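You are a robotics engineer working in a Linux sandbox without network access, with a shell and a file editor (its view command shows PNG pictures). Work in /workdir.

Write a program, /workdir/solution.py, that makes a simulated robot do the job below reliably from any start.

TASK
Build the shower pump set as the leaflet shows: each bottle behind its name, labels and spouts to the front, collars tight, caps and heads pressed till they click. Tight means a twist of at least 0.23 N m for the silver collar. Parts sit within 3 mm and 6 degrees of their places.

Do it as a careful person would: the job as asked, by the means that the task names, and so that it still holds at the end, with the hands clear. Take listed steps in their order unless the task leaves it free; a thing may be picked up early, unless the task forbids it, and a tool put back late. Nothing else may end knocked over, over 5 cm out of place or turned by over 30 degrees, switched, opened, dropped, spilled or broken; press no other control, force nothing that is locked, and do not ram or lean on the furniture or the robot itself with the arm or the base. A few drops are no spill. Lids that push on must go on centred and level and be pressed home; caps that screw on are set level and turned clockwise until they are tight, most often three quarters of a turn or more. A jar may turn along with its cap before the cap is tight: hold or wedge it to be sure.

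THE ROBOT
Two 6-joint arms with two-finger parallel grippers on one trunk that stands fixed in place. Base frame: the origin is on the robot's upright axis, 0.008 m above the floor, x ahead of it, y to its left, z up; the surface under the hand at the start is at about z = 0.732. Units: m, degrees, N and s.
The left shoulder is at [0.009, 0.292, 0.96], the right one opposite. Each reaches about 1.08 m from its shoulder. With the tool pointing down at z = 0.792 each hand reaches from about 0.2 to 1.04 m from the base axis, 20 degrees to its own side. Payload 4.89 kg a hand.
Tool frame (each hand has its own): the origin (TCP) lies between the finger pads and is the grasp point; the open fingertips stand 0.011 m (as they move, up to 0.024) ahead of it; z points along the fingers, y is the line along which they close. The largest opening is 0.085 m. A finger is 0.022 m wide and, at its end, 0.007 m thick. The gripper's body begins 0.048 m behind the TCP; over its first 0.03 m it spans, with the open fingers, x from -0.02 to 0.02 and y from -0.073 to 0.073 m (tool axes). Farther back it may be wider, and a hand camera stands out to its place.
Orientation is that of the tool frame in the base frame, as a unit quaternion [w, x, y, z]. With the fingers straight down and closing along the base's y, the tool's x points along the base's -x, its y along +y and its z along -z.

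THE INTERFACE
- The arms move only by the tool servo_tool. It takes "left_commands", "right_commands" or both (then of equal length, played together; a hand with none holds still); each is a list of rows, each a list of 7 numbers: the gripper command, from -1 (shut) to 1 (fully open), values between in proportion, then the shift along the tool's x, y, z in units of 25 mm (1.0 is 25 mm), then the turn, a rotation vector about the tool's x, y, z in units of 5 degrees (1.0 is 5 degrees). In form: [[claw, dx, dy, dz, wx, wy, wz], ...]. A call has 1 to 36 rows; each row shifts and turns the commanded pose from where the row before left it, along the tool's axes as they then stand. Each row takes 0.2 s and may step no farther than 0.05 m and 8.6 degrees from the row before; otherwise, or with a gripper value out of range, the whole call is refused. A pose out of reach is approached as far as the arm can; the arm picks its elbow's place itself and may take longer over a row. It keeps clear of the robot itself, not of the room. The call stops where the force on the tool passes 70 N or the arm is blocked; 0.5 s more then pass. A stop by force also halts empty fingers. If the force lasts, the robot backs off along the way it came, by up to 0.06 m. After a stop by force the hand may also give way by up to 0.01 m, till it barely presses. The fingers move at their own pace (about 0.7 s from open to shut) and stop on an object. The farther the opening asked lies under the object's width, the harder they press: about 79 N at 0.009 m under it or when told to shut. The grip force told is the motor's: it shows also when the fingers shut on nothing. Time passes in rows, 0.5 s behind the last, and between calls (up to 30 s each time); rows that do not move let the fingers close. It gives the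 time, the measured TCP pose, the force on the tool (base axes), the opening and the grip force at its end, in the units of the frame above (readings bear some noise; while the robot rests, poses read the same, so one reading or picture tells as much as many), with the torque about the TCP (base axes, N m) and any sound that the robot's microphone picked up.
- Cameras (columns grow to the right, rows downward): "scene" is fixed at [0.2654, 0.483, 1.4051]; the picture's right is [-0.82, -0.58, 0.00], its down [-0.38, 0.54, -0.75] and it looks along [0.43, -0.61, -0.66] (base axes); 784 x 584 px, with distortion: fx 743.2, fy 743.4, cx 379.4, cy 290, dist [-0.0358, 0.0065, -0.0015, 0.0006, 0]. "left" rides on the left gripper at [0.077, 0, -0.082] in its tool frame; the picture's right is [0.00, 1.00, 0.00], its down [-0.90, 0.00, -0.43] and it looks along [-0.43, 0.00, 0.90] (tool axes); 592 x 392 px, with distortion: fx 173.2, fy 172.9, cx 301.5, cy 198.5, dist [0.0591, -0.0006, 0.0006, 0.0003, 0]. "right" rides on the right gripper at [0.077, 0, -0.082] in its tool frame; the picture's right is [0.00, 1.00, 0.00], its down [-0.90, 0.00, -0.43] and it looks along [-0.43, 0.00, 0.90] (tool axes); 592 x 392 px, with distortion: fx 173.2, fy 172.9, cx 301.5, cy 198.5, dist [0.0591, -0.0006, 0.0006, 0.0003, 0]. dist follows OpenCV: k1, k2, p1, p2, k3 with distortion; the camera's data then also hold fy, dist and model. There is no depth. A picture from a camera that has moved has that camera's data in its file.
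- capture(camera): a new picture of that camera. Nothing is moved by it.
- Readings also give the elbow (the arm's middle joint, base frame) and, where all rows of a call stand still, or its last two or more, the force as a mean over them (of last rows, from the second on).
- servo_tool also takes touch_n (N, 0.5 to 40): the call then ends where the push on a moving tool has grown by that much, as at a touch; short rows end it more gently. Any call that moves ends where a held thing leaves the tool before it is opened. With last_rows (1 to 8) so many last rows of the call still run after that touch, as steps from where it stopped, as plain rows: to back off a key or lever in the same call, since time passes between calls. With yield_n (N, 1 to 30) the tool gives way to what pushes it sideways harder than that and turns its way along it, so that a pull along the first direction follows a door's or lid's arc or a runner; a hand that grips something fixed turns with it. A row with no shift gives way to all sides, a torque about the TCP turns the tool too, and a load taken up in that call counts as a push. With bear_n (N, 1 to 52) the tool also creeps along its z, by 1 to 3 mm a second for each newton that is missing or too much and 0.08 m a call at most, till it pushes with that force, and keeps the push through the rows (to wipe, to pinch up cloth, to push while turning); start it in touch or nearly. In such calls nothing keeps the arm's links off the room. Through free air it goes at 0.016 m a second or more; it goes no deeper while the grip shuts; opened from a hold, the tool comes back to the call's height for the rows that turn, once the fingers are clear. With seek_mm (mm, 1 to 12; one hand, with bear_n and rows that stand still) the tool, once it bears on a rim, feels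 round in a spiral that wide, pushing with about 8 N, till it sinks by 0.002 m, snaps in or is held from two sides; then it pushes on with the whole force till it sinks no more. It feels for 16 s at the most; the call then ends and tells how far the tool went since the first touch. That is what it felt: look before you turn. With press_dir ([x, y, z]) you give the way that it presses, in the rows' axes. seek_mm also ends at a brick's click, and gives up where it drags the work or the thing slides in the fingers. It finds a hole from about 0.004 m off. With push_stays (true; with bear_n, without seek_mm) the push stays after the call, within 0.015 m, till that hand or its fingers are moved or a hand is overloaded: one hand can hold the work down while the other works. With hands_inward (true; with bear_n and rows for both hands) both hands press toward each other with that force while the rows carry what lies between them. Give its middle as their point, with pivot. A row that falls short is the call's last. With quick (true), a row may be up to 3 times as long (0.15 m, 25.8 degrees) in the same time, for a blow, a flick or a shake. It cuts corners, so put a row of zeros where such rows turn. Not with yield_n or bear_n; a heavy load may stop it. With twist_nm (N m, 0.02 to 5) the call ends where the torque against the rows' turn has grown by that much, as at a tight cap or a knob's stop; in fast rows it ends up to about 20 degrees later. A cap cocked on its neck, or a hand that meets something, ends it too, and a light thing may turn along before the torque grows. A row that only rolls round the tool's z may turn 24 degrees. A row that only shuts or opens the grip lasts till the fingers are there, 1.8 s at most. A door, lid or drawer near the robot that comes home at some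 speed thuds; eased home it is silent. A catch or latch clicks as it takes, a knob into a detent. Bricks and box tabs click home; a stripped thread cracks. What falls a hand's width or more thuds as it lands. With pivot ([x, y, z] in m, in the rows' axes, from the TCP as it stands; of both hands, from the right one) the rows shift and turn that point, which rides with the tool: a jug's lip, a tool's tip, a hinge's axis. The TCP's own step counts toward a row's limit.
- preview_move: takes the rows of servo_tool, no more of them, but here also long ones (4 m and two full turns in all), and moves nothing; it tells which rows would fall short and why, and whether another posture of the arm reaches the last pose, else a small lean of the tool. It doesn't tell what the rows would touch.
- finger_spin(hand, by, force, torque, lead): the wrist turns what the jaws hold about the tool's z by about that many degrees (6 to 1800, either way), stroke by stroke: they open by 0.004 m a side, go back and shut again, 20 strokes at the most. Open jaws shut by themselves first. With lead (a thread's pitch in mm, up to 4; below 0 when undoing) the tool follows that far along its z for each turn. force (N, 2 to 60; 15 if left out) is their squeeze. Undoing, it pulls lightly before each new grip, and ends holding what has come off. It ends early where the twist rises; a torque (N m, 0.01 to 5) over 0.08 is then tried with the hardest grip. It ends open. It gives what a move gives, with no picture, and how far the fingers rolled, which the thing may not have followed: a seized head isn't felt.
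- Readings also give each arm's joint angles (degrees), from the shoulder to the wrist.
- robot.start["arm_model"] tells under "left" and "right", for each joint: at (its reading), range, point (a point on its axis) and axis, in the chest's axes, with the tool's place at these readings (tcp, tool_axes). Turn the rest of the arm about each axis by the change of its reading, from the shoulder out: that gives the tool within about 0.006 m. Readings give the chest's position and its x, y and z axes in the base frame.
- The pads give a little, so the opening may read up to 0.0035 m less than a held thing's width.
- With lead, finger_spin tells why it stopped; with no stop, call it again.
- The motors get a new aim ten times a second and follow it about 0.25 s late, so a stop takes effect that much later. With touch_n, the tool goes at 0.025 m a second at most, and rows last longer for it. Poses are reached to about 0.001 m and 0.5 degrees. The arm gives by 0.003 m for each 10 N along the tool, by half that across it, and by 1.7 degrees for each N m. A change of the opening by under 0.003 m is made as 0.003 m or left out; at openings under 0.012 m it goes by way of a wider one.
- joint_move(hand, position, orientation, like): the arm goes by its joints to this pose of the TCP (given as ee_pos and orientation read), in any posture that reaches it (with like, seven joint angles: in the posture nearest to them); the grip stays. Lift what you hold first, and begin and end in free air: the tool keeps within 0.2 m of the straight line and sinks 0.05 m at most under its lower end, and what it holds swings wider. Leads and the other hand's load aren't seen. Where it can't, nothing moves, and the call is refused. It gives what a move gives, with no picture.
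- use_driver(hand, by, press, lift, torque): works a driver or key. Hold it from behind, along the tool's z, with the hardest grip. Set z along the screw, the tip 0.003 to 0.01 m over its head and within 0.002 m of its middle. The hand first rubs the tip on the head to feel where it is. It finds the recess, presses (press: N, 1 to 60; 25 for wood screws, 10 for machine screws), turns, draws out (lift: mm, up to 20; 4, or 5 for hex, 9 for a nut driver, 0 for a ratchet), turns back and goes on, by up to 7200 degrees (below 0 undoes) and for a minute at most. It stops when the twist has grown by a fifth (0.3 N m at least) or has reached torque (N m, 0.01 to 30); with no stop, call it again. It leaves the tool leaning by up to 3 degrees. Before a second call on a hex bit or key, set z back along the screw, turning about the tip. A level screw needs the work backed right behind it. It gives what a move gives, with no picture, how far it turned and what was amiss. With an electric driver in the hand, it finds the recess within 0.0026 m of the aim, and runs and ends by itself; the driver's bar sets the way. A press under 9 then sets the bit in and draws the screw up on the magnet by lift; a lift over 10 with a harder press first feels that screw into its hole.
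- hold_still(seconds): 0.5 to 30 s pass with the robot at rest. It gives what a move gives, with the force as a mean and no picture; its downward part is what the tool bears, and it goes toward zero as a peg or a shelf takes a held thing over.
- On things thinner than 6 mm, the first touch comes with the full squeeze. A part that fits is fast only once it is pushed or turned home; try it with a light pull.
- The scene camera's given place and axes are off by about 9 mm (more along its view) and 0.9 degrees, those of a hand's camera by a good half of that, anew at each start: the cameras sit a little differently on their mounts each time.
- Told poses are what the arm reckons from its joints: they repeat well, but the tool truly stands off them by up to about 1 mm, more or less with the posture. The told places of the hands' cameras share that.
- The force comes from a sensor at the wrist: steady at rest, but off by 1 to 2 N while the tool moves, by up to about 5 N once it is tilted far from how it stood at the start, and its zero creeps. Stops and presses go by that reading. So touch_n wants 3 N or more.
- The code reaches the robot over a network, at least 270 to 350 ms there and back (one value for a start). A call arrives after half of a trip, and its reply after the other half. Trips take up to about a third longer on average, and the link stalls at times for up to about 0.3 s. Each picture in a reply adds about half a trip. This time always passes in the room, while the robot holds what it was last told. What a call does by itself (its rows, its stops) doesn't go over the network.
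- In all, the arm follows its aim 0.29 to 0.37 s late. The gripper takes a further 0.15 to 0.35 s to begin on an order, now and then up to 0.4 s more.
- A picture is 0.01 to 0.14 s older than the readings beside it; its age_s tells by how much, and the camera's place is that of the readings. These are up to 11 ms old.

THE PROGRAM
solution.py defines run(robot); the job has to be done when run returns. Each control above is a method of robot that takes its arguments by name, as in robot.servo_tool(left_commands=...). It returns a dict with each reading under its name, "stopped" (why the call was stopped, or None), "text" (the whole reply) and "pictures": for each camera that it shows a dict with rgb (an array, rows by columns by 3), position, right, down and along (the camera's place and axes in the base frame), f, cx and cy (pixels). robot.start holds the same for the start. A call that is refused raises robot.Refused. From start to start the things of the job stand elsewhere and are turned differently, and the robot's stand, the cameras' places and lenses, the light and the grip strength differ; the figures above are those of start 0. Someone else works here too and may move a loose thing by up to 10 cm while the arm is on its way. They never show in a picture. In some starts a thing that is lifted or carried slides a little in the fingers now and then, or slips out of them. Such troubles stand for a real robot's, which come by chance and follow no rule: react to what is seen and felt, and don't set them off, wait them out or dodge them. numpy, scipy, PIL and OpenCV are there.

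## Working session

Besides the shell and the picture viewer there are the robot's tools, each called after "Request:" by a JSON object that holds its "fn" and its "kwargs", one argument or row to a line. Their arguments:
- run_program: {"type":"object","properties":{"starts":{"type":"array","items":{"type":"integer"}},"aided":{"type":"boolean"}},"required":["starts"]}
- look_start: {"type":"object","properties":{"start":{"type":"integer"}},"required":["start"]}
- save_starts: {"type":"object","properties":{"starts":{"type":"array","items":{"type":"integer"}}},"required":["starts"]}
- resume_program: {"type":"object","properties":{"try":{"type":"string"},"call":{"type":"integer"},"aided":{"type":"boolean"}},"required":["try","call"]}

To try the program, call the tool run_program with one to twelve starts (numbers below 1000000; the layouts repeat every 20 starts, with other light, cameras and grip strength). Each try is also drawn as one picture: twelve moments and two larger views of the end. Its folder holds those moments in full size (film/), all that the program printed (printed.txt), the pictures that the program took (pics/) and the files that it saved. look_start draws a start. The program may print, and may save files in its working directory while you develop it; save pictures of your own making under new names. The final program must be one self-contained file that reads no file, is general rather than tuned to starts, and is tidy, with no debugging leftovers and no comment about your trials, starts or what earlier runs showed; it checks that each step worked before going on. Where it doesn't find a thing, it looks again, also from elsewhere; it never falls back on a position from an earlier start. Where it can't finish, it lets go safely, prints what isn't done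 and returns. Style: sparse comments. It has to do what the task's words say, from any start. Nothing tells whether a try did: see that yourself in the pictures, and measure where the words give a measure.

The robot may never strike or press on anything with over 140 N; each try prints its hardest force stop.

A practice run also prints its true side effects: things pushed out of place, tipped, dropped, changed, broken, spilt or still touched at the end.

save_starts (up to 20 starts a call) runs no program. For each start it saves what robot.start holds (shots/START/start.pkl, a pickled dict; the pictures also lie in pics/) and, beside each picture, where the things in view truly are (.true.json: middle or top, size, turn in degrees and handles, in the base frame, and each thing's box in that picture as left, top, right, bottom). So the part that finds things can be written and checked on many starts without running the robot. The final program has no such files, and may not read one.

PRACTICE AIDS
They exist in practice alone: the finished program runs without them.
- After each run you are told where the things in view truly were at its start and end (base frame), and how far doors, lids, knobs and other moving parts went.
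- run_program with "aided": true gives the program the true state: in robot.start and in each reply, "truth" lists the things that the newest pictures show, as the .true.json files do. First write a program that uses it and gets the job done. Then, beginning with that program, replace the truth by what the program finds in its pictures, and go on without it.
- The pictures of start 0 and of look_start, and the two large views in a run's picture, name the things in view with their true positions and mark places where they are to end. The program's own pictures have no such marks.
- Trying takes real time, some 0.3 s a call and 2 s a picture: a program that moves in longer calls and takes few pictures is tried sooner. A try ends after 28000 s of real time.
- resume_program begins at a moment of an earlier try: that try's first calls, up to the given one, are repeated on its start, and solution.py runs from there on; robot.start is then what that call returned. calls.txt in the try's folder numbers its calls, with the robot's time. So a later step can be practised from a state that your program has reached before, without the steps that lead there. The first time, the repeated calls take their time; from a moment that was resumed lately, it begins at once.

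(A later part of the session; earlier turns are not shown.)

```bash
cd /workdir && ls && wc -l src/*.py && ls dev && ls runs 2>/dev/null | tail -5; cat src/e_job.py
```

```text
build.py
dev
pics
runs
shots
solution.py
src
start0
tr.py
  238 src/a_shapes.py
  408 src/b_vision.py
  148 src/c_arm.py
  202 src/d_plan.py
  715 src/e_job.py
 1711 total
ba.py
cal.pkl
cal0.pkl
cands.pkl
cases.py
dbg.py
debug.py
det.pkl
draw.py
dry.py
dry_right.py
ed.py
edges.pkl
feat.pkl
fit0.pkl
geo0.pkl
grip0.pkl
h_drops.py
h_seek.py
h_slip.py
h_turn.py
head0.pkl
lg.sh
lib0.py
load.py
mont.py
mounts.pkl
offs.py
old_sift.py
ortho.py
phys1.py
phys2.py
phys_head.py
sol.py
survey1.py
t1.py
t_cal.py
t_cal2.py
t_cands.py
t_det.py
t_dims.py
t_feat.py
t_fit.py
t_hand.py
t_hand2.py
t_held.py
t_intr.py
t_locate.py
t_lost.py
t_margin.py
t_mount.py
t_survey.py
touch.py
tries.py
027_start131
027_start132
027_start133
027_start134
027_start135


# The job

# Where parts go, in the leaflet's order and in mm from the stand: their heights when set on and when home,
# how far above the first they meet their seat, and the turns that they may have.
Seat = collections.namedtuple('Seat', 'xs y rest home entry yaws', defaults=(range(0, 360, 30),))
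SEATS = {
    'tray': Seat((0,), RECESS_Y, 14, 14, 4, (0, 180)),
    'grate': Seat((0,), RECESS_Y, 18, 18, 12.5, (0, 180)),
    'bottle': Seat(SLOT_X, ROW_Y, 14, 14, 22),
    'plate': Seat((0,), ROW_Y, 114, 114, 24, (0, 180)),
    'cap': Seat(POST_X, ROW_Y, 125.5, 124, 9),
    'pump': Seat(SLOT_X, ROW_Y, 137.5, 137.5, 28),
    'collar': Seat(SLOT_X, ROW_Y, 137, 127.8, 29),
    'head': Seat(SLOT_X, ROW_Y, 173, 166.5, 3, (0,)),
}
LARGE_THINGS = dict(stand=1, plate=1, grate=1, tray=1)
OTHER_THINGS = dict(rack=1, bottle=3, head=3, collar=3, cap=2)
LOOKOUTS = ((0.52, -0.03, 0), (0.52, 0.14, 80), (0.76, 0.14, 80), (0.78, -0.02, 0), (0.76, -0.2, -80), (0.52, -0.2, -80))
TABLE_AREA = (0.25, 1.1, -0.7, 0.55)
NUDGES = (0, 1, 1, 1, 0, 1.7, 1.7, 1.7, 0, 2.4, 2.4, 2.4)
FAINT, SEEN, SURE, MISS = 0.27, 0.35, 0.47, 0.06
ASKEW = 3.5
TIGHT_NM = 0.36
SNAPS = ('cap', 'head')


def level(pose, z):
    return Pose([*pose.p[:2], z], turn(pose.yaw))


class Job:
    def __init__(self, robot):
        self.robot, self.readings = robot, dict(robot.start, sounds=[])
        self.arms = [Arm(robot, name, self.readings) for name in SIDES]
        self.steps = [(kind, slot) for kind, seat in SEATS.items() for slot in range(len(seat.xs))]
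        self.things, self.built, self.homes, self.failed = [], [], {}, []
        self.table = self.scale = self.edge = self.stand = self.first_sight = self.chosen = None
        self.thread, self.has_room = 1000, False

    # Finding things

    def tour(self, back=0.0):
        """Pictures of the whole table from both hands."""
        views = []
        for arm in self.arms:
            arm.opening = WIDE
            if self.edge:
                self.park(arm)
        for x, y, yaw in LOOKOUTS:
            rows = [arm.rows(arm.leg(arm.pose, upright([x - back, y + 0.22 * arm.side, 1.02], yaw))) for arm in self.arms]
            count = max(map(len, rows))
            left, right = (own + [arm.row()] * (count - len(own)) for arm, own in zip(self.arms, rows))
            for k in range(0, count, 36):
                self.readings.update(self.robot.servo_tool(left_commands=left[k:k + 36], right_commands=right[k:k + 36]))
                if self.readings['stopped']:
                    raise Trouble(self.readings['stopped'])
            views += [arm.look() for arm in self.arms]
        return views

    def survey(self, back):
        views = self.tour(back)
        by_hand = [[view for view in views if view.mount is arm.mount] for arm in self.arms]
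        for own in by_hand:
            own[0].mount[:] = 0
            fit_mount(own, spread(3, 3, 3, 0.4, 0.4, 0.4))
        overhead = Overhead(views, TABLE_AREA)
        self.table = max(np.arange(0.72, 0.78, 0.004), key=lambda z: (abs(overhead.edges(z)) ** 4).sum()) - 0.009
        self.scale = max(np.arange(0.88, 1.13, 0.02), key=lambda scale: sum(
            overhead.search(Thing(kind, Pose(self.table * UP), scale), 1)[0][0] for kind in ('plate', 'tray')))
        leaflet = Thing('leaflet', *straight_edge(views, (0.78, 1.12, -0.65, 0.55), self.table, np.arange(1, 1.21, 0.05)))
        for wanted in (LARGE_THINGS, LARGE_THINGS | OTHER_THINGS):
            self.things = [leaflet]
            for kind, count in wanted.items():
                self.discover(kind, count, overhead)
            self.table, self.stand = calibrate(self.things[1:], views, self.table), self.things[1]
            self.scale, self.built = self.stand.scale, [self.stand]
            overhead.levels.clear()
        for own in by_hand:
            fit_mount(own, spread(1, 1, 1))
        for hole in self.rack_holes():
            pump = Thing('pump', hole, self.scale)
            pump.pose = fit([pump], views, self.things, spread(2, 2))[1]
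            self.things.append(pump)
        self.edge = straight_edge(views, (0.2, 0.55, -0.55, 0.55), self.table, [1.6])[0]
        for thing in self.things:
            thing.colour = colour_of(thing, views, self.things)
        for view in views:
            note_patches(self.things, view)
        self.first_sight = views, [copy.copy(thing) for thing in self.things]

    def discover(self, kind, count, overhead):
        for shown, pose in sightings([Thing(kind, Pose(self.table * UP), self.scale)], overhead, self.things, 2 * count + 4):
            thing = Thing(kind, pose, self.scale)
            if shown > SEEN and not any(thing.overlaps(other) for other in self.things):
                self.things.append(thing)
                if len(self.loose(kind)) == count:
                    return
        raise Trouble(f'a {kind} was not found')

    def rack_holes(self):
        return [self.loose('rack')[0].pose @ Pose(np.array([x, 0, RACK_TOP]) * MM * self.scale) for x in RACK_X]

    def loose(self, kind):
        return [thing for thing in self.things if thing.kind == kind and thing not in self.built]

    def group(self, thing):
        """A thing and what rides on it."""
        if thing is not self.stand:
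            return [thing]
        loose = self.besides(self.built + [held for arm in self.arms for held in arm.load[:1]])
        return self.built + [part for part in loose if self.on_stand(part, part.pose) and propped(part, self.table) and not part.lost]

    def besides(self, group):
        return [thing for thing in self.things if thing not in group]

    def track(self, thing, views):
        """Brings a thing's pose up to date, searching round it if need be; returns whether it was seen."""
        group = self.group(thing)
        shown, pose = fit(group, views, self.things, spread(2, 2, yaw=2 * thing.shows_turn), Pose(thing.pose.p))
        if shown < 0.6:
            low, high = thing.corners.min(0) - 0.16, thing.corners.max(0) + 0.16
            overhead = Overhead(views, (low[0], high[0], low[1], high[1]))
            nearby = fit(group, views, self.things, spread(8, 8, yaw=5 * thing.shows_turn), Pose(thing.pose.p))
            elsewhere, new = ranked([nearby] + sightings(group, overhead, self.besides(group), 4)[:1])[0]
            if elsewhere > max(shown + (0.07 if thing is self.stand else 0.15), SEEN + 0.07):
                shown, pose = elsewhere, new
                forget_label(thing)
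        if shown > FAINT:
            place(group, pose)
        return shown > FAINT

    def look(self, arm):
        """A picture from the hand; things that are plainly no longer in their places are sought in it."""
        view = arm.look()
        for thing in self.besides(self.built + arm.load):
            near = np.linalg.norm(thing.pose.p - view.camera.p) < 0.38
            if near and thing.kind != 'leaflet' and not thing.lost and not propped(thing, self.table):
                found = match(thing, view, self.things)
                if len(found.points) > 0.7 * len(thing.edges(view.camera.p)[0]) and found.hits.sum() < 0.12 * found.weight.sum():
                    self.track(thing, [view])
        note_patches(self.things, view)
        return view

    def look_round(self, spot, height):
        """Three pictures of a spot from different sides."""
        arm = min(self.arms, key=lambda arm: np.linalg.norm(arm.base - spot) - len(arm.load))
        if not arm.load:
            arm.opening = 0.06
        clutter, views = Clutter(self.besides(arm.load), self.table), []
        points = np.vstack([*hand_points(arm.opening), arm.pose.to_local(cloud(arm.load))])
        for yaw in (-80, 0, 80):
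            for back in np.arange(0, 0.4, 0.03):
                tool = upright([*(spot + back * unit(arm.base - spot))[:2], self.table + height], yaw)
                tool = tool.raised(clutter.rise(tool.to_world(points)))
                if arm.strain(tool, 0.02) < np.inf:
                    self.travel(arm, tool)
                    views.append(self.look(arm))
                    break
        return views

    def scenery(self, thing, pose):
        """How much of a find beside the stand the first pictures showed already, where nothing stood then."""
        if self.on_stand(thing, pose):
            return 0
        return max(fit([Thing(thing.kind, pose, self.scale)], *self.first_sight, spread(1, 1, 1))[0] - 0.15, 0)

    def perches(self, thing):
        """The holes and the seat that a part may have dropped into."""
        kind, slot = self.steps[0] if self.steps else (None, 0)
        yaws = range(0, 360, 12) if kind == 'head' else [0]
        seats = [self.stand.pose @ self.seat(kind, slot, yaw) for yaw in yaws if kind == thing.kind]
        taken = [other.pose.p for other in self.besides([thing]) if other.kind == thing.kind]
        return [pose for pose in seats + self.rack_holes() * (thing.kind == 'pump') if all(np.linalg.norm(pose.p - p) > 0.01 for p in taken)]

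    def finds(self, thing, views, centre=None, reach=None):
        """Likely poses of a lost thing round a spot, or else all over the table, best first."""
        group, area, perches, ledges = self.group(thing), TABLE_AREA, self.perches(thing), [0]
        if reach:
            area = (centre[0] - reach, centre[0] + reach, centre[1] - reach, centre[1] + reach)
            perches = [pose for pose in perches if np.linalg.norm((pose.p - centre)[:2]) < reach]
            ledges = [0] if thing is self.stand else LEDGES
        found = views and landings(group, views, self.besides(group), self.table + np.multiply(ledges, MM * self.scale), area, perches)
        return ranked((shown - self.scenery(thing, pose) - MISS * sum(np.linalg.norm(pose.p - p) < 0.015 for p in thing.misses), pose)
                      for shown, pose in found)

    def locate(self, thing):
        """Seeks a lost thing round where it last was, then all over the table, and checks each find from close by."""
        group, spot, thing.lost = self.group(thing), thing.middle, True
        size, checked = np.ptp(thing.shape.corners, axis=0).max(), []
        best = FAINT - MISS * len(thing.misses), None
        guess = thing.resting(spot, turn(thing.pose.yaw), self.table)
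        for reach in (0.25, None):
            place(group, guess)
            views = self.look_round(spot, 0.24) if reach else self.tour()
            if thing is not self.stand:
                self.track(self.stand, views)
            for shown, pose in self.finds(thing, views, spot, reach):
                place(group, pose)
                if shown > FAINT and best[0] < SURE and all(np.linalg.norm(thing.middle - middle) > 0.02 for middle in checked):
                    checked.append(thing.middle)
                    close = views[:3] * bool(reach) + self.look_round(thing.middle, min(0.1 + size, 0.18))
                    best = ranked([best] + self.finds(thing, close, thing.middle, 0.03 + size))[0]
                    log(f'  LOCATE {thing.kind} {shown:.2f} at {(pose.p*1e3).round()} best {best[0]:.2f}', best[1] and f'tilt {best[1].tilt:.0f} at {(best[1].p*1e3).round()}', f'views {[v.n for v in close]}')
            if best[0] >= SURE:
                break
        place(group, best[1] or guess)
        if not best[1]:
            raise Trouble(f'the {thing.kind} was not found')
        thing.lost, thing.fallen, thing.grip = False, thing.pose.tilt > 30, 0
        forget_label(thing)

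    def find(self, arm, thing):
        """Brings a thing's pose up to date; returns the hand's last picture."""
        view = self.look(arm)
        if self.track(thing, [view]):
            return view
        self.locate(thing)
        return self.look(arm)

    # Handling things

    def park(self, arm):
        rest = upright(REST * (1, arm.side, 1), 0)
        if np.linalg.norm(arm.pose.p - rest.p) > 0.05:
            arm.servo(arm.rows(route(arm, rest, Clutter(self.besides(arm.load), self.table), rest.p[2], 1)))

    def travel(self, arm, end):
        for other in self.arms:
            if other is not arm:
                self.park(other)
        cruise, pace = self.table + 0.17, 1
        if arm.load:
            cruise = min(arm.pose.p[2] - arm.load[0].corners[:, 2].min() + self.table + 0.035, end.p[2] + 0.015)
            pace = 0.5 if self.stand in arm.load else 0.7
        if np.linalg.norm((end.p - arm.pose.p)[:2]) < 0.02:
            cruise = end.p[2]
        arm.servo(arm.rows(route(arm, end, Clutter(self.besides(arm.load), self.table), cruise, pace)))

    def efforts(self, things):
        """A function for what it costs an arm to hold one of these things, by a grasp, at a pose."""
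        everything = Clutter(self.things, self.table)
        around = {thing: Clutter(self.besides(self.group(thing)), self.table) for thing in things}
        fingers, body = hand_points(gape(things[0]))
        outline = things[0].pose.to_local(cloud(self.group(things[0])))

        @functools.cache
        def access(thing, pose, grasp):
            tool = pose @ grasp
            cost = (everything if pose is thing.pose else around[thing]).crowding(tool.to_world(body) - 2 * MM * UP)
            if self.on_stand(thing, pose) and pose.tilt < 30:
                facing = tool.R[:, 1] @ self.stand.pose.R[:, 0]
                cost += 2 * (1 - abs(facing)) + 0.5 * (1 + facing)
            else:
                cost += around[thing].crowding(tool.to_world(fingers))
            return cost, tool, around[thing].rise(np.r_[tool.to_world(np.r_[fingers, body]), pose.to_world(outline)])

        def effort(arm, thing, grasp, pose):
            if arm.strain(pose @ grasp, 0) == np.inf:
                return np.inf
            cost, tool, rise = access(thing, pose, grasp)
            return cost + arm.strain(tool, rise) + around[thing].crowding(arm.bulk(tool) - 10 * MM * UP)

        return effort

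    def plan(self, things, goals):
        """The best arm, thing, grasp and goal, given the (cost, pose) goals for each thing and grasp."""
        effort, options = self.efforts(things), []
        for thing, arm in itertools.product(things, self.arms):
            for lean, grasp in fallen_grasps(thing) if thing.fallen else grasps(thing):
< truncated lines 348-507 >
...elf.table))
        shown, pose = fit(self.built, [view], self.things, spread(2, 2, 1, 0.2, 0.2, 1), self.stand.pose @ seat)
        if shown < FAINT:
            raise Trouble('the stand is not where it was')
        place(self.built, pose)
        goal = pose @ seat
        kinds = dict(pump=['bottle'], collar=['pump'], head=['pump', 'collar']).get(kind, [])
        below = [part for part in self.built if part.kind in kinds and np.linalg.norm((part.pose.p - goal.p)[:2]) < 0.01]
        if below:
            support = fit(below, [view], self.things, spread(0.7, 0.7, 0, 0.2, 0.2, 0.3), goal)[1]
            goal.p = support.to_world(support.to_local(goal.p) * UP)
        return goal

    def insert(self, arm, part, seat):
        entry = SEATS[part.kind].entry * MM * self.scale
        for _ in range(3):
            self.travel(arm, self.hover(arm, part, self.stand.pose @ seat, part.pose.inverse() @ arm.pose))
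            view = self.find(arm, self.stand)
            grasp = self.held_at(arm, view)
            if np.linalg.norm(((self.stand.pose @ seat @ grasp).p - arm.pose.p)[:2]) < 0.012:
                break
        tool = self.sight(view, part.kind, seat) @ grasp
        ready, touches = entry + 11 * MM, []
        arm.go(tool.raised(max(arm.pose.p[2] - tool.p[2] - 8 * MM, ready)))
        if arm.pose.p[2] > tool.p[2] + ready + 4 * MM and arm.feel(tool.raised(ready), 5 * MM):
            raise Trouble(f'the {part.kind} met something above its seat')
        for attempt, nudge in enumerate(NUDGES):
            slack = dict(head=8 * MM, tray=(1.4 + 0.25 * attempt) * MM).get(part.kind, min(entry / 2, 8 * MM))
            view = self.look(arm)
            grasp = self.held_at(arm, view)
            goal = self.sight(view, part.kind, seat).shifted(turn(137 * attempt)[0] * nudge * MM)
            tool = goal.raised(self.table + seat.p[2] - goal.p[2]) @ grasp
            if arm.span(arm.pose, Pose([*tool.p[:2], arm.pose.p[2]], tool.R)) > 0.1:
                arm.go(tool.raised(ready))
            arm.align(tool, grasp.inverse().p)
            arm.feel(arm.pose.raised(tool.p[2] - arm.pose.p[2] - 4 * MM))
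            if 2 * MM < arm.pose.p[2] - tool.p[2] < entry - 3 * MM:
                arm.feel(arm.pose.raised(tool.p[2] - arm.pose.p[2] - 6 * MM), force=12)
            touches.append(arm.pose.p[2])
            above, sank = touches[-1] - tool.p[2], max(touches) - touches[-1] > 0.8 * entry
            if above < slack or sank and above < 8 * MM:
                if part.kind not in SNAPS or self.push(arm, part) or arm.pose.p[2] < tool.p[2] - 5 * MM:
                    return
            arm.go(tool.raised(ready))
        raise Trouble(f'the {part.kind} does not go into its seat')

    def tighten(self, arm, collar):
        """Screws a collar down in strokes, slowly near the end, until the wrist feels the twist."""
        arm.load, turned, sunk, snug, twist = [], 0, 0.0, False, 0.0
        square = upright(collar.to_world(GRIPS['collar'].z * MM * UP), tool_yaw(arm.pose)).raised(fingertip(width(collar)))
        if np.linalg.norm((square.p - arm.pose.p) * (1, 1, 0.5)) > 1.5 * MM or arm.pose.tilt < 178:
            arm.grip(gape(collar))
            arm.go(square)
        idle, top = arm.read('ft_torque')[2], arm.pose.p[2]
        arm.grip(width(collar) - 10 * MM)
        while twist < TIGHT_NM and turned < 2200:
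            room, before = arm.posture(arm.pose)[2] + 160, arm.pose.p[2]
            if room < 20 - 18 * snug:
                arm.servo([arm.row(-4 * MM * UP)])
                arm.grip(gape(collar) - 3 * MM)
                arm.servo([arm.row((before - top + sunk) * UP)] + [arm.row(degrees=(room - 320) / 16 * UP)] * 16)
                arm.grip(width(collar) - 10 * MM)
                continue
            if snug:
                arm.servo([arm.row(degrees=0.7 * UP)] * 2, bear_n=10)
            else:
                free = self.thread - 150 - turned
                step, span = (10, min(room - 10, free)) if free > 10 else (3, min(room - 10, 108))
                snug = arm.servo([arm.row(degrees=step * UP)] * int(span / step), bear_n=10, twist_nm=0.2)
            turned += room - 160 - arm.posture(arm.pose)[2] + snug * 20
            sunk += before - arm.pose.p[2]
            twist = arm.read('ft_torque')[2] - idle
            snug = snug or twist > 0.15
        arm.servo([arm.row(-4 * MM * UP)])
        log(f'  TIGHT {twist:.2f} turned {turned:.0f} sunk {sunk*1e3:.1f}')
        tight = twist >= TIGHT_NM and sunk > (SEATS['collar'].rest - SEATS['collar'].home - 3.5) * MM * self.scale
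        if not tight:
            self.readings.update(self.robot.finger_spin(hand=arm.name, by=-min(turned + 90, 1500), force=40, lead=-3, torque=1))
        arm.grip(gape(collar) - 3 * MM)
        self.withdraw(arm)
        if not tight:
            raise Trouble('the collar did not screw down')
        self.thread = turned

    @property
    def clicked(self):
        return 'snap' in str(self.readings['sounds'])

    def push(self, arm, part):
        """Bears down harder and harder until the part clicks or the hand has gone too far; returns whether it clicked."""
        seat, down = SEATS[part.kind], -UP @ arm.pose.R
        idle, top, force = arm.read('contact_force')[2], arm.pose.p[2], 0
        for _ in range(10):
            sunk = (top - arm.pose.p[2]) / MM
            on_rim = part.kind == 'head' and arm.load and force > 17 and sunk < 1
            if self.clicked or on_rim or force > 56 or sunk > seat.rest - seat.home + 4:
                break
            arm.servo([arm.row(down * GIVE * min(59 - force, 14) / 3)] * 3)
            force = arm.read('contact_force')[2] - idle
        arm.servo([arm.row(-down * GIVE * force / 2)] * 2)
        log(f'  PUSH {part.kind} {force:.0f} {self.clicked}')
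        return self.clicked

    def press(self, arm, part):
        top = [*part.pose.p[:2], part.corners[:, 2].max() + fingertip(0)]
        options = [(5 * (other is not arm) + abs(yaw) / 90, (other, upright(top, tool_yaw(arm.pose) + yaw)))
                   for other in self.arms for yaw in (0, 90, -90)]
        arm, tool = cheapest(options, lambda option: option[0].strain(option[1], 0.03)) or options[0][1]
        arm.grip(0)
        self.travel(arm, tool.raised(HEADWAY))
        arm.align(tool, fingertip(0) * UP)
        arm.feel(arm.pose.raised(tool.p[2] - arm.pose.p[2] - 8 * MM))
        self.push(arm, part)
        arm.go(arm.pose.raised(0.03))
        if not self.clicked:
            raise Trouble(f'the {part.kind} did not click')
        return arm

    def inspect(self, arm, part, seat):
        """Checks that a part sits in its seat; returns how far it is turned there."""
        view, swivels = self.look(arm), part.kind == 'head'
        goal, slack = self.sight(view, part.kind, seat), spread(1.5, 1.5, 0.5, 0.3, 0.3, 2 * part.shows_turn)
        guesses = [level(part.pose, goal.p[2])] + [goal @ Pose(R=turn(yaw)) for yaw in range(-40, 41, 4)] * swivels
        shown, part.pose = ranked(fit([Thing(part.kind, guess, self.scale)], [view], self.besides([part]), slack) for guess in guesses)[0]
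        off = goal.inverse() @ part.pose
        astray = np.linalg.norm(off.p) > (2 if part.kind == 'tray' else 3) * MM
        if shown < SEEN - 0.12 or astray or part.shows_turn and not swivels and abs(off.yaw) > ASKEW + 1:
            if not self.clicked:
                part.lost = shown < SEEN - 0.12
                raise Trouble(f'the {part.kind} does not sit right')
            off.p[:] = 0
        part.pose = goal @ level(off, 0)
        return off.yaw

    def straighten(self, head):
        """Turns a head that has clicked until its spout points to the front."""
        goal = Pose(head.pose.p, self.stand.pose.R)
        if abs(wrap(head.pose.yaw - goal.yaw)) < ASKEW:
            return
        choice = self.plan([head], lambda *_: [(0, goal)])
        if choice and self.pick(*choice[:3]):
            arm, tool = choice[0], Pose(head.pose.p, goal.R) @ head.pose.inverse() @ choice[0].pose
            try:
                arm.servo(arm.rows(arm.leg(arm.pose, tool, 0.2)), twist_nm=0.3)
            finally:
                self.release(arm)
            if abs(self.inspect(arm, head, self.stand.pose.inverse() @ goal)) < ASKEW:
                return
        raise Trouble('a spout does not point to the front')

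    def read_label(self, bottle):
        """The turn that brings the label to the front; sides not yet seen are looked at while it may be on them."""
        for yaw in QUARTERS:
            if not bottle.patches[yaw] and not bottle.patches[label_turn(bottle)]:
                self.look_round(bottle.to_world(-0.14 * Y @ turn(yaw)), 0.2)
        return label_turn(bottle)

    def parts_for(self, kind, slot):
        if kind != 'bottle':
            return [part for part in self.loose(kind) if self.on_stand(part, part.pose)] or self.loose(kind)
        bottles = sorted((thing for thing in self.things if thing.kind == kind), key=lambda bottle: -warmth(bottle.colour))
        names = [self.stand.patches[name] for name in range(3)]
        ranks = [np.median(name) for name in names] if all(names) else [1, 0, -1]
        return [bottles[sum(other > ranks[slot] for other in ranks)]]

    def prepare(self, kind, slot):
        """Moves and rights things until an arm can bring a part to this seat; returns that plan."""
        if self.portable(self.stand) and (kind == 'bottle' and not self.has_room or propped(self.stand, self.table)):
            self.relocate(self.stand)
            self.has_room = True
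        for attempt in range(6):
            parts = self.parts_for(kind, slot)
            ready = [part for part in parts if not part.fallen] or parts * (kind == 'pump')
            yaws = [self.read_label(ready[0])] if ready and kind == 'bottle' else SEATS[kind].yaws
            seats = [(0, self.stand.pose @ self.seat(kind, slot, yaw)) for yaw in yaws]
            choice = ready and self.plan(ready, lambda *_: seats)
            if choice:
                return choice
            movable = list(filter(self.portable, (self.stand, parts[0])))
            if parts[0].fallen:
                self.right(parts[0], seats)
            elif movable:
                self.relocate(movable[attempt % len(movable)])
        raise Trouble(f'no arm can bring the {kind} to its place')

    def fasten(self, arm, part, seat, home):
        if part.kind != 'collar' or np.linalg.norm((part.pose.p - self.stand.pose.to_world(seat.p)) * (1, 1, 0.5)) > 4 * MM:
            self.insert(arm, part, seat)
        if part.kind == 'collar':
            self.tighten(arm, part)
            part.pose = self.sight(self.look(arm), part.kind, home)
            return
        self.release(arm)
        part.fallen = False
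        self.inspect(arm, part, home if self.clicked else seat)
        if part.kind == 'bottle' and self.read_label(part) != round(seat.yaw) % 360:
            raise Trouble('the label is not at the front')
        if part.kind in SNAPS and not self.clicked:
            self.inspect(self.press(arm, part), part, home)

    def install(self, kind, slot):
        arm, part, grasp, goal = self.prepare(kind, slot)
        seat = self.stand.pose.inverse() @ goal
        home = seat.raised((SEATS[kind].home - SEATS[kind].rest) * MM * self.scale)
        if not self.pick(arm, part, grasp):
            raise Mishap(f'the {kind} has moved')
        self.readings['sounds'].clear()
        try:
            self.fasten(arm, part, seat, home)
        except Trouble:
            if kind not in SNAPS or not self.clicked:
                raise
            # What has clicked is fast, and lifting it for another attempt would lift the stand.
            arm = min(self.arms, key=lambda arm: np.linalg.norm(arm.pose.p - part.pose.p))
            arm.load, part.lost, part.fallen, part.pose = [part], False, False, self.stand.pose @ home
            with contextlib.suppress(Trouble):
                self.release(arm)
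                self.inspect(arm, part, home)
        self.built.append(part)

    def put_back(self, arm):
        """Sets what the hand holds where it came from, or on a free spot if that has failed before."""
        for thing in arm.load[:1]:
            goal = self.homes.pop(thing, None) if self.portable(thing) else self.homes.get(thing)
            if not goal:
                effort, grasp = self.efforts([thing]), thing.pose.inverse() @ arm.pose
                spots = free_spots(thing, self.besides(arm.load), self.edge, self.arms)
                if thing.fallen:
                    spots = [(cost, thing.resting(spot.p, thing.pose.R, self.table)) for cost, spot in spots]
                goal = cheapest(spots, lambda spot: effort(arm, thing, grasp, spot))
            if not goal:
                raise Trouble(f'there is no place for the {thing.kind}')
            self.set_down(arm, goal)

    def let_go(self, arm):
        if arm.load:
            arm.feel(arm.pose.raised(self.table - arm.pose.p[2]))
            self.release(arm)

    def recover(self):
        """Empties the hands and finds what is lost; parts that fell with the stand are fitted anew."""
        for arm in self.arms:
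            self.put_back(arm)
        for thing in [thing for thing in self.things if thing.lost]:
            self.locate(thing)
            while thing is self.stand and self.portable(thing) and len(self.built) > 1:
                self.steps.insert(0, (self.built.pop().kind, 0))

    def persist(self, action):
        """Puts things in order and tries again until the action works or the same trouble has come too often."""
        troubles, self.failed = [], []
        while True:
            try:
                self.recover()
                return action(len(troubles))
            except Trouble as trouble:
                troubles.append(str(trouble))
                if troubles.count(str(trouble)) == trouble.patience:
                    raise
                if self.chosen and not isinstance(trouble, Mishap):
                    self.failed.append(self.chosen)
                print(f'Trying again: {trouble}.')

    def work(self):
        if not self.built:
            self.persist(lambda attempt: self.survey(0.03 * (attempt % 4)))
        while self.steps:
            self.persist(lambda _: self.install(*self.steps[0]))
            self.steps.pop(0)
        for head in self.built[-3:]:
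            self.persist(lambda _: self.straighten(head))


def run(robot):
    job = Job(robot)
    try:
        job.work()
    except (Trouble, robot.Refused) as trouble:
        print(f'Stopped: {trouble}. Not fitted:', ', '.join(f'{kind} {slot + 1}' for kind, slot in job.steps))
    for arm, step in itertools.product(job.arms, (job.put_back, job.let_go)):
        with contextlib.suppress(Trouble, robot.Refused):
            step(arm)
    for arm in job.arms:
        with contextlib.suppress(Trouble, robot.Refused):
            job.park(arm)
```

```bash
cd /workdir && sed -n 243,455p src/e_job.py
```

```text
        everything = Clutter(self.things, self.table)
        around = {thing: Clutter(self.besides(self.group(thing)), self.table) for thing in things}
        fingers, body = hand_points(gape(things[0]))
        outline = things[0].pose.to_local(cloud(self.group(things[0])))

        @functools.cache
        def access(thing, pose, grasp):
            tool = pose @ grasp
            cost = (everything if pose is thing.pose else around[thing]).crowding(tool.to_world(body) - 2 * MM * UP)
            if self.on_stand(thing, pose) and pose.tilt < 30:
                facing = tool.R[:, 1] @ self.stand.pose.R[:, 0]
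                cost += 2 * (1 - abs(facing)) + 0.5 * (1 + facing)
            else:
                cost += around[thing].crowding(tool.to_world(fingers))
            return cost, tool, around[thing].rise(np.r_[tool.to_world(np.r_[fingers, body]), pose.to_world(outline)])

        def effort(arm, thing, grasp, pose):
            if arm.strain(pose @ grasp, 0) == np.inf:
                return np.inf
            cost, tool, rise = access(thing, pose, grasp)
            return cost + arm.strain(tool, rise) + around[thing].crowding(arm.bulk(tool) - 10 * MM * UP)

        return effort

    def plan(self, things, goals):
        """The best arm, thing, grasp and goal, given the (cost, pose) goals for each thing and grasp."""
        effort, options = self.efforts(things), []
        for thing, arm in itertools.product(things, self.arms):
            for lean, grasp in fallen_grasps(thing) if thing.fallen else grasps(thing):
                first = lean + effort(arm, thing, grasp, thing.pose)
                for cost, goal in goals(thing, grasp) if first < np.inf else ():
                    options.append((first + cost + np.linalg.norm(goal.p - thing.pose.p), (arm, thing, grasp, goal)))

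        def doubt(arm, _, grasp, goal):
            return 3 * sum(arm is other and np.linalg.norm((goal @ grasp).R - (end @ hold).R) < 0.8 for other, _, hold, end in self.failed)

        self.chosen = cheapest(options, lambda option: effort(*option) + doubt(*option))
        return self.chosen

    def on_stand(self, thing, pose):
        return thing is not self.stand and (abs(self.stand.to_local(pose.p)[:2]) < (0.125, 0.066)).all()

    def hover(self, arm, thing, pose, grasp):
        """The tool's pose where it and the thing are just clear above a place."""
        group, tool = self.group(thing), pose @ grasp
        points = np.r_[tool.to_world(np.vstack(hand_points(gape(thing)))), pose.to_world(thing.pose.to_local(cloud(group)))]
        return tool.raised(min(Clutter(self.besides(group), self.table).rise(points), arm.posture(tool)[0]))

    def pick(self, arm, thing, grasp):
        """Grips a thing; returns False if it is no longer where the grasp was planned."""
        tool = thing.pose @ grasp
        arm.opening = gape(thing) - 4 * MM * self.on_stand(thing, thing.pose)
        clear = Clutter(self.things, self.table).rise(tool.to_world(np.vstack(hand_points(arm.opening))))
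        self.travel(arm, tool.raised(min(max(clear, self.table + 0.17 - tool.p[2]), arm.posture(tool)[0])))
        self.find(arm, thing)
        tool = thing.pose @ grasp
        if np.linalg.norm((tool.p - arm.pose.p)[:2]) > 0.01 or np.linalg.norm(tool.R - arm.pose.R) > 0.16:
            return False
        arm.go(tool.raised(min(clear, arm.pose.p[2] - tool.p[2])))
        if arm.feel(tool, 5 * MM) and arm.pose.p[2] > tool.p[2] + 4 * MM:
            arm.go(tool.raised(min(clear, arm.posture(tool)[0])))
            thing.lost = True
            thing.misses.append(thing.pose.p)
            raise Trouble(f'the hand met something on its way to the {thing.kind}')
        self.track(thing, [arm.look()])
        if np.linalg.norm((thing.pose @ grasp).p - tool.p) > 0.004:
            return False
        arm.grip(width(thing) - grip_on(thing).squeeze * MM)
        if arm.read('finger_force') < 4:
            arm.grip(arm.opening - 3 * MM)
        if arm.read('finger_force') < 4 or not -5 * MM < arm.read('finger_gap') - width(thing) < 2 * MM:
            arm.grip(gape(thing))
            thing.lost = True
            thing.misses.append(thing.pose.p)
            raise Trouble(f'the {thing.kind} was not gripped')
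        arm.load = self.group(thing)
        if not self.on_stand(thing, thing.pose):
            self.homes[thing] = thing.pose
        twist = wrap(tool_yaw(arm.pose) - tool_yaw(thing.pose @ grasp)) * (len(grip_on(thing).yaws) == 2)
        across = arm.pose.R[:, 1]
        place(arm.load, Pose(thing.pose.p + across * (across @ (arm.pose.p - (thing.pose @ grasp).p)), turn(twist) @ thing.pose.R))
        return True

    def release(self, arm):
        thing = arm.load[0]
        arm.load = []
        arm.grip(gape(thing) - (4 if thing.kind == 'tray' else 2) * MM)
        self.withdraw(arm)

    def withdraw(self, arm):
        clear = Clutter(self.things, self.table).rise(arm.pose.to_world(np.vstack(hand_points(arm.opening))))
        arm.go(arm.pose.raised(max(min(clear, arm.posture(arm.pose)[0]), 0)), 0.5)

    def held_at(self, arm, view):
        """The tool's pose in the frame of what it holds, as the picture shows it."""
        pads = Pose(arm.pose.to_world((fingertip(arm.read('finger_gap')) - 8 * MM) * UP), turn(tool_yaw(arm.pose)))
        spin = 1.0 * arm.load[0].shows_turn
        firm = fit(arm.load, [view], self.things, spread(0.7, 0.3, 0.3, 0.3, 0.7, spin), pads)
        sunk = fit(arm.load, [view], self.things, spread(0.5, 0.3, 3, 0.3, 0.6, spin), pads)
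        swung = fit(arm.load, [view], self.things, spread(4, 0.3, 4, 0.3, 6, 4 * spin), pads)
        best = sunk if sunk[1].p[2] < arm.load[0].pose.p[2] - 1.7 * MM and sunk[0] > firm[0] else firm
        place(arm.load, swung[1] if swung[0] > max(best[0] + 0.15, 0.45) else best[1])
        return arm.load[0].pose.inverse() @ arm.pose

    def set_down(self, arm, goal):
        thing = arm.load[0]
        self.travel(arm, self.hover(arm, thing, goal, thing.pose.inverse() @ arm.pose))
        tool = goal @ self.held_at(arm, self.look(arm))
        if thing.kind != 'pump' and any(Thing(thing.kind, goal, self.scale).overlaps(other) for other in self.besides(arm.load)):
            raise Trouble(f'the place for the {thing.kind} is taken')
        arm.go(tool.raised(arm.pose.p[2] - tool.p[2] - 5 * MM))
        if arm.feel(tool.raised(8 * MM), 5 * MM):
            raise Trouble(f'the {thing.kind} met something on its way down')
        arm.feel(tool.raised(-4 * MM), 2 * MM)
        place(arm.load, goal)
        self.release(arm)

    def portable(self, thing):
        if thing is self.stand:
            return len(self.loose('bottle')) == 3
        return thing.kind in GRIPS and thing.kind != 'pump' and thing not in self.built and not thing.fallen

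    def relocate(self, thing):
        """Brings a thing to a roomy spot that both arms reach."""
        for _ in range(4):
            spots = free_spots(thing, self.besides(self.group(thing)), self.edge, self.arms)
            if not spots or spots[0][1] is thing.pose:
                return
            choice = self.plan([thing], lambda *_: [spot for spot in spots if spot[1] is not thing.pose])
            if not choice:
                raise Trouble(f'the {thing.kind} cannot be reached')
            arm, _, grasp, goal = choice
            if self.pick(arm, thing, grasp):
                self.set_down(arm, goal)
                self.find(arm, thing)
                return

    def right(self, thing, seats):
        """Gives a fallen part a quarter turn towards standing, or else lays it where the hand has room for that."""
        thing.grip = 0
        spots = free_spots(thing, self.besides([thing]), self.edge, self.arms)[:20]
        effort, fingers = self.efforts([thing]), hand_points(width(thing))[0]

        def places(R):
            for (cost, spot), yaw in itertools.product(spots, range(0, 360, 45)):
                yield cost, thing.resting(spot.p, turn(yaw) @ R, self.table)

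        def turned(_, grasp):
            R = rolled(thing, grasp)
            if R is None or thing.kind == 'pump':
                return seats * (thing.kind == 'pump')
            dip = max(2 * MM - (thing.resting(UP, R, 0) @ grasp).to_world(fingers)[:, 2].min(), 0)
            return [(cost, pose.raised(dip)) for cost, pose in places(R)]

        choice = self.plan([thing], turned)
        if not choice:
            holds = [(arm, grasp) for arm in self.arms for _, grasp in fallen_grasps(thing)
                     if any(effort(arm, thing, grasp, pose) < np.inf for _, pose in turned(thing, grasp))]
            handy = [(cost + min([effort(arm, thing, grasp, pose) for arm, grasp in holds], default=np.inf), pose)
                     for cost, pose in places(thing.pose.R)]
            for thing.grip in range(len(FALLEN_GRIPS[thing.kind]) if thing.pose.tilt < 135 or thing.kind == 'head' else 1):
                choice = self.plan([thing], lambda *_: handy)
                if choice:
                    break
        if not choice:
            thing.grip = 0
            self.make_room(thing)
        elif self.pick(*choice[:3]):
            self.set_down(choice[0], choice[3])
            self.locate(thing)

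    def make_room(self, thing):
        def distance(other):
            return np.linalg.norm((cloud([other]) - thing.middle)[:, :2], axis=1).min()

        nearest = min(filter(self.portable, self.besides([thing])), key=distance, default=None)
        if not nearest or distance(nearest) > 0.12:
            raise Trouble(f'the {thing.kind} cannot be reached')
        self.relocate(nearest)

    # Fitting parts

    def seat(self, kind, slot, yaw=0):
        seat = SEATS[kind]
        return Pose(np.array([seat.xs[slot], seat.y, seat.rest]) * MM * self.scale, turn(yaw))

    def sight(self, view, kind, seat):
        """Where a part has to go, going by the stand and by the part that it sits on."""
        place(self.built, level(self.stand.pose, self.table))
        shown, pose = fit(self.built, [view], self.things, spread(2, 2, 1, 0.2, 0.2, 1), self.stand.pose @ seat)
        if shown < FAINT:
            raise Trouble('the stand is not where it was')
        place(self.built, pose)
        goal = pose @ seat
        kinds = dict(pump=['bottle'], collar=['pump'], head=['pump', 'collar']).get(kind, [])
        below = [part for part in self.built if part.kind in kinds and np.linalg.norm((part.pose.p - goal.p)[:2]) < 0.01]
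        if below:
            support = fit(below, [view], self.things, spread(0.7, 0.7, 0, 0.2, 0.2, 0.3), goal)[1]
            goal.p = support.to_world(support.to_local(goal.p) * UP)
        return goal

    def insert(self, arm, part, seat):
        entry = SEATS[part.kind].entry * MM * self.scale
        for _ in range(3):
            self.travel(arm, self.hover(arm, part, self.stand.pose @ seat, part.pose.inverse() @ arm.pose))
            view = self.find(arm, self.stand)
            grasp = self.held_at(arm, view)
            if np.linalg.norm(((self.stand.pose @ seat @ grasp).p - arm.pose.p)[:2]) < 0.012:
                break
        tool = self.sight(view, part.kind, seat) @ grasp
        ready, touches = entry + 11 * MM, []
        arm.go(tool.raised(max(arm.pose.p[2] - tool.p[2] - 8 * MM, ready)))
        if arm.pose.p[2] > tool.p[2] + ready + 4 * MM and arm.feel(tool.raised(ready), 5 * MM):
```

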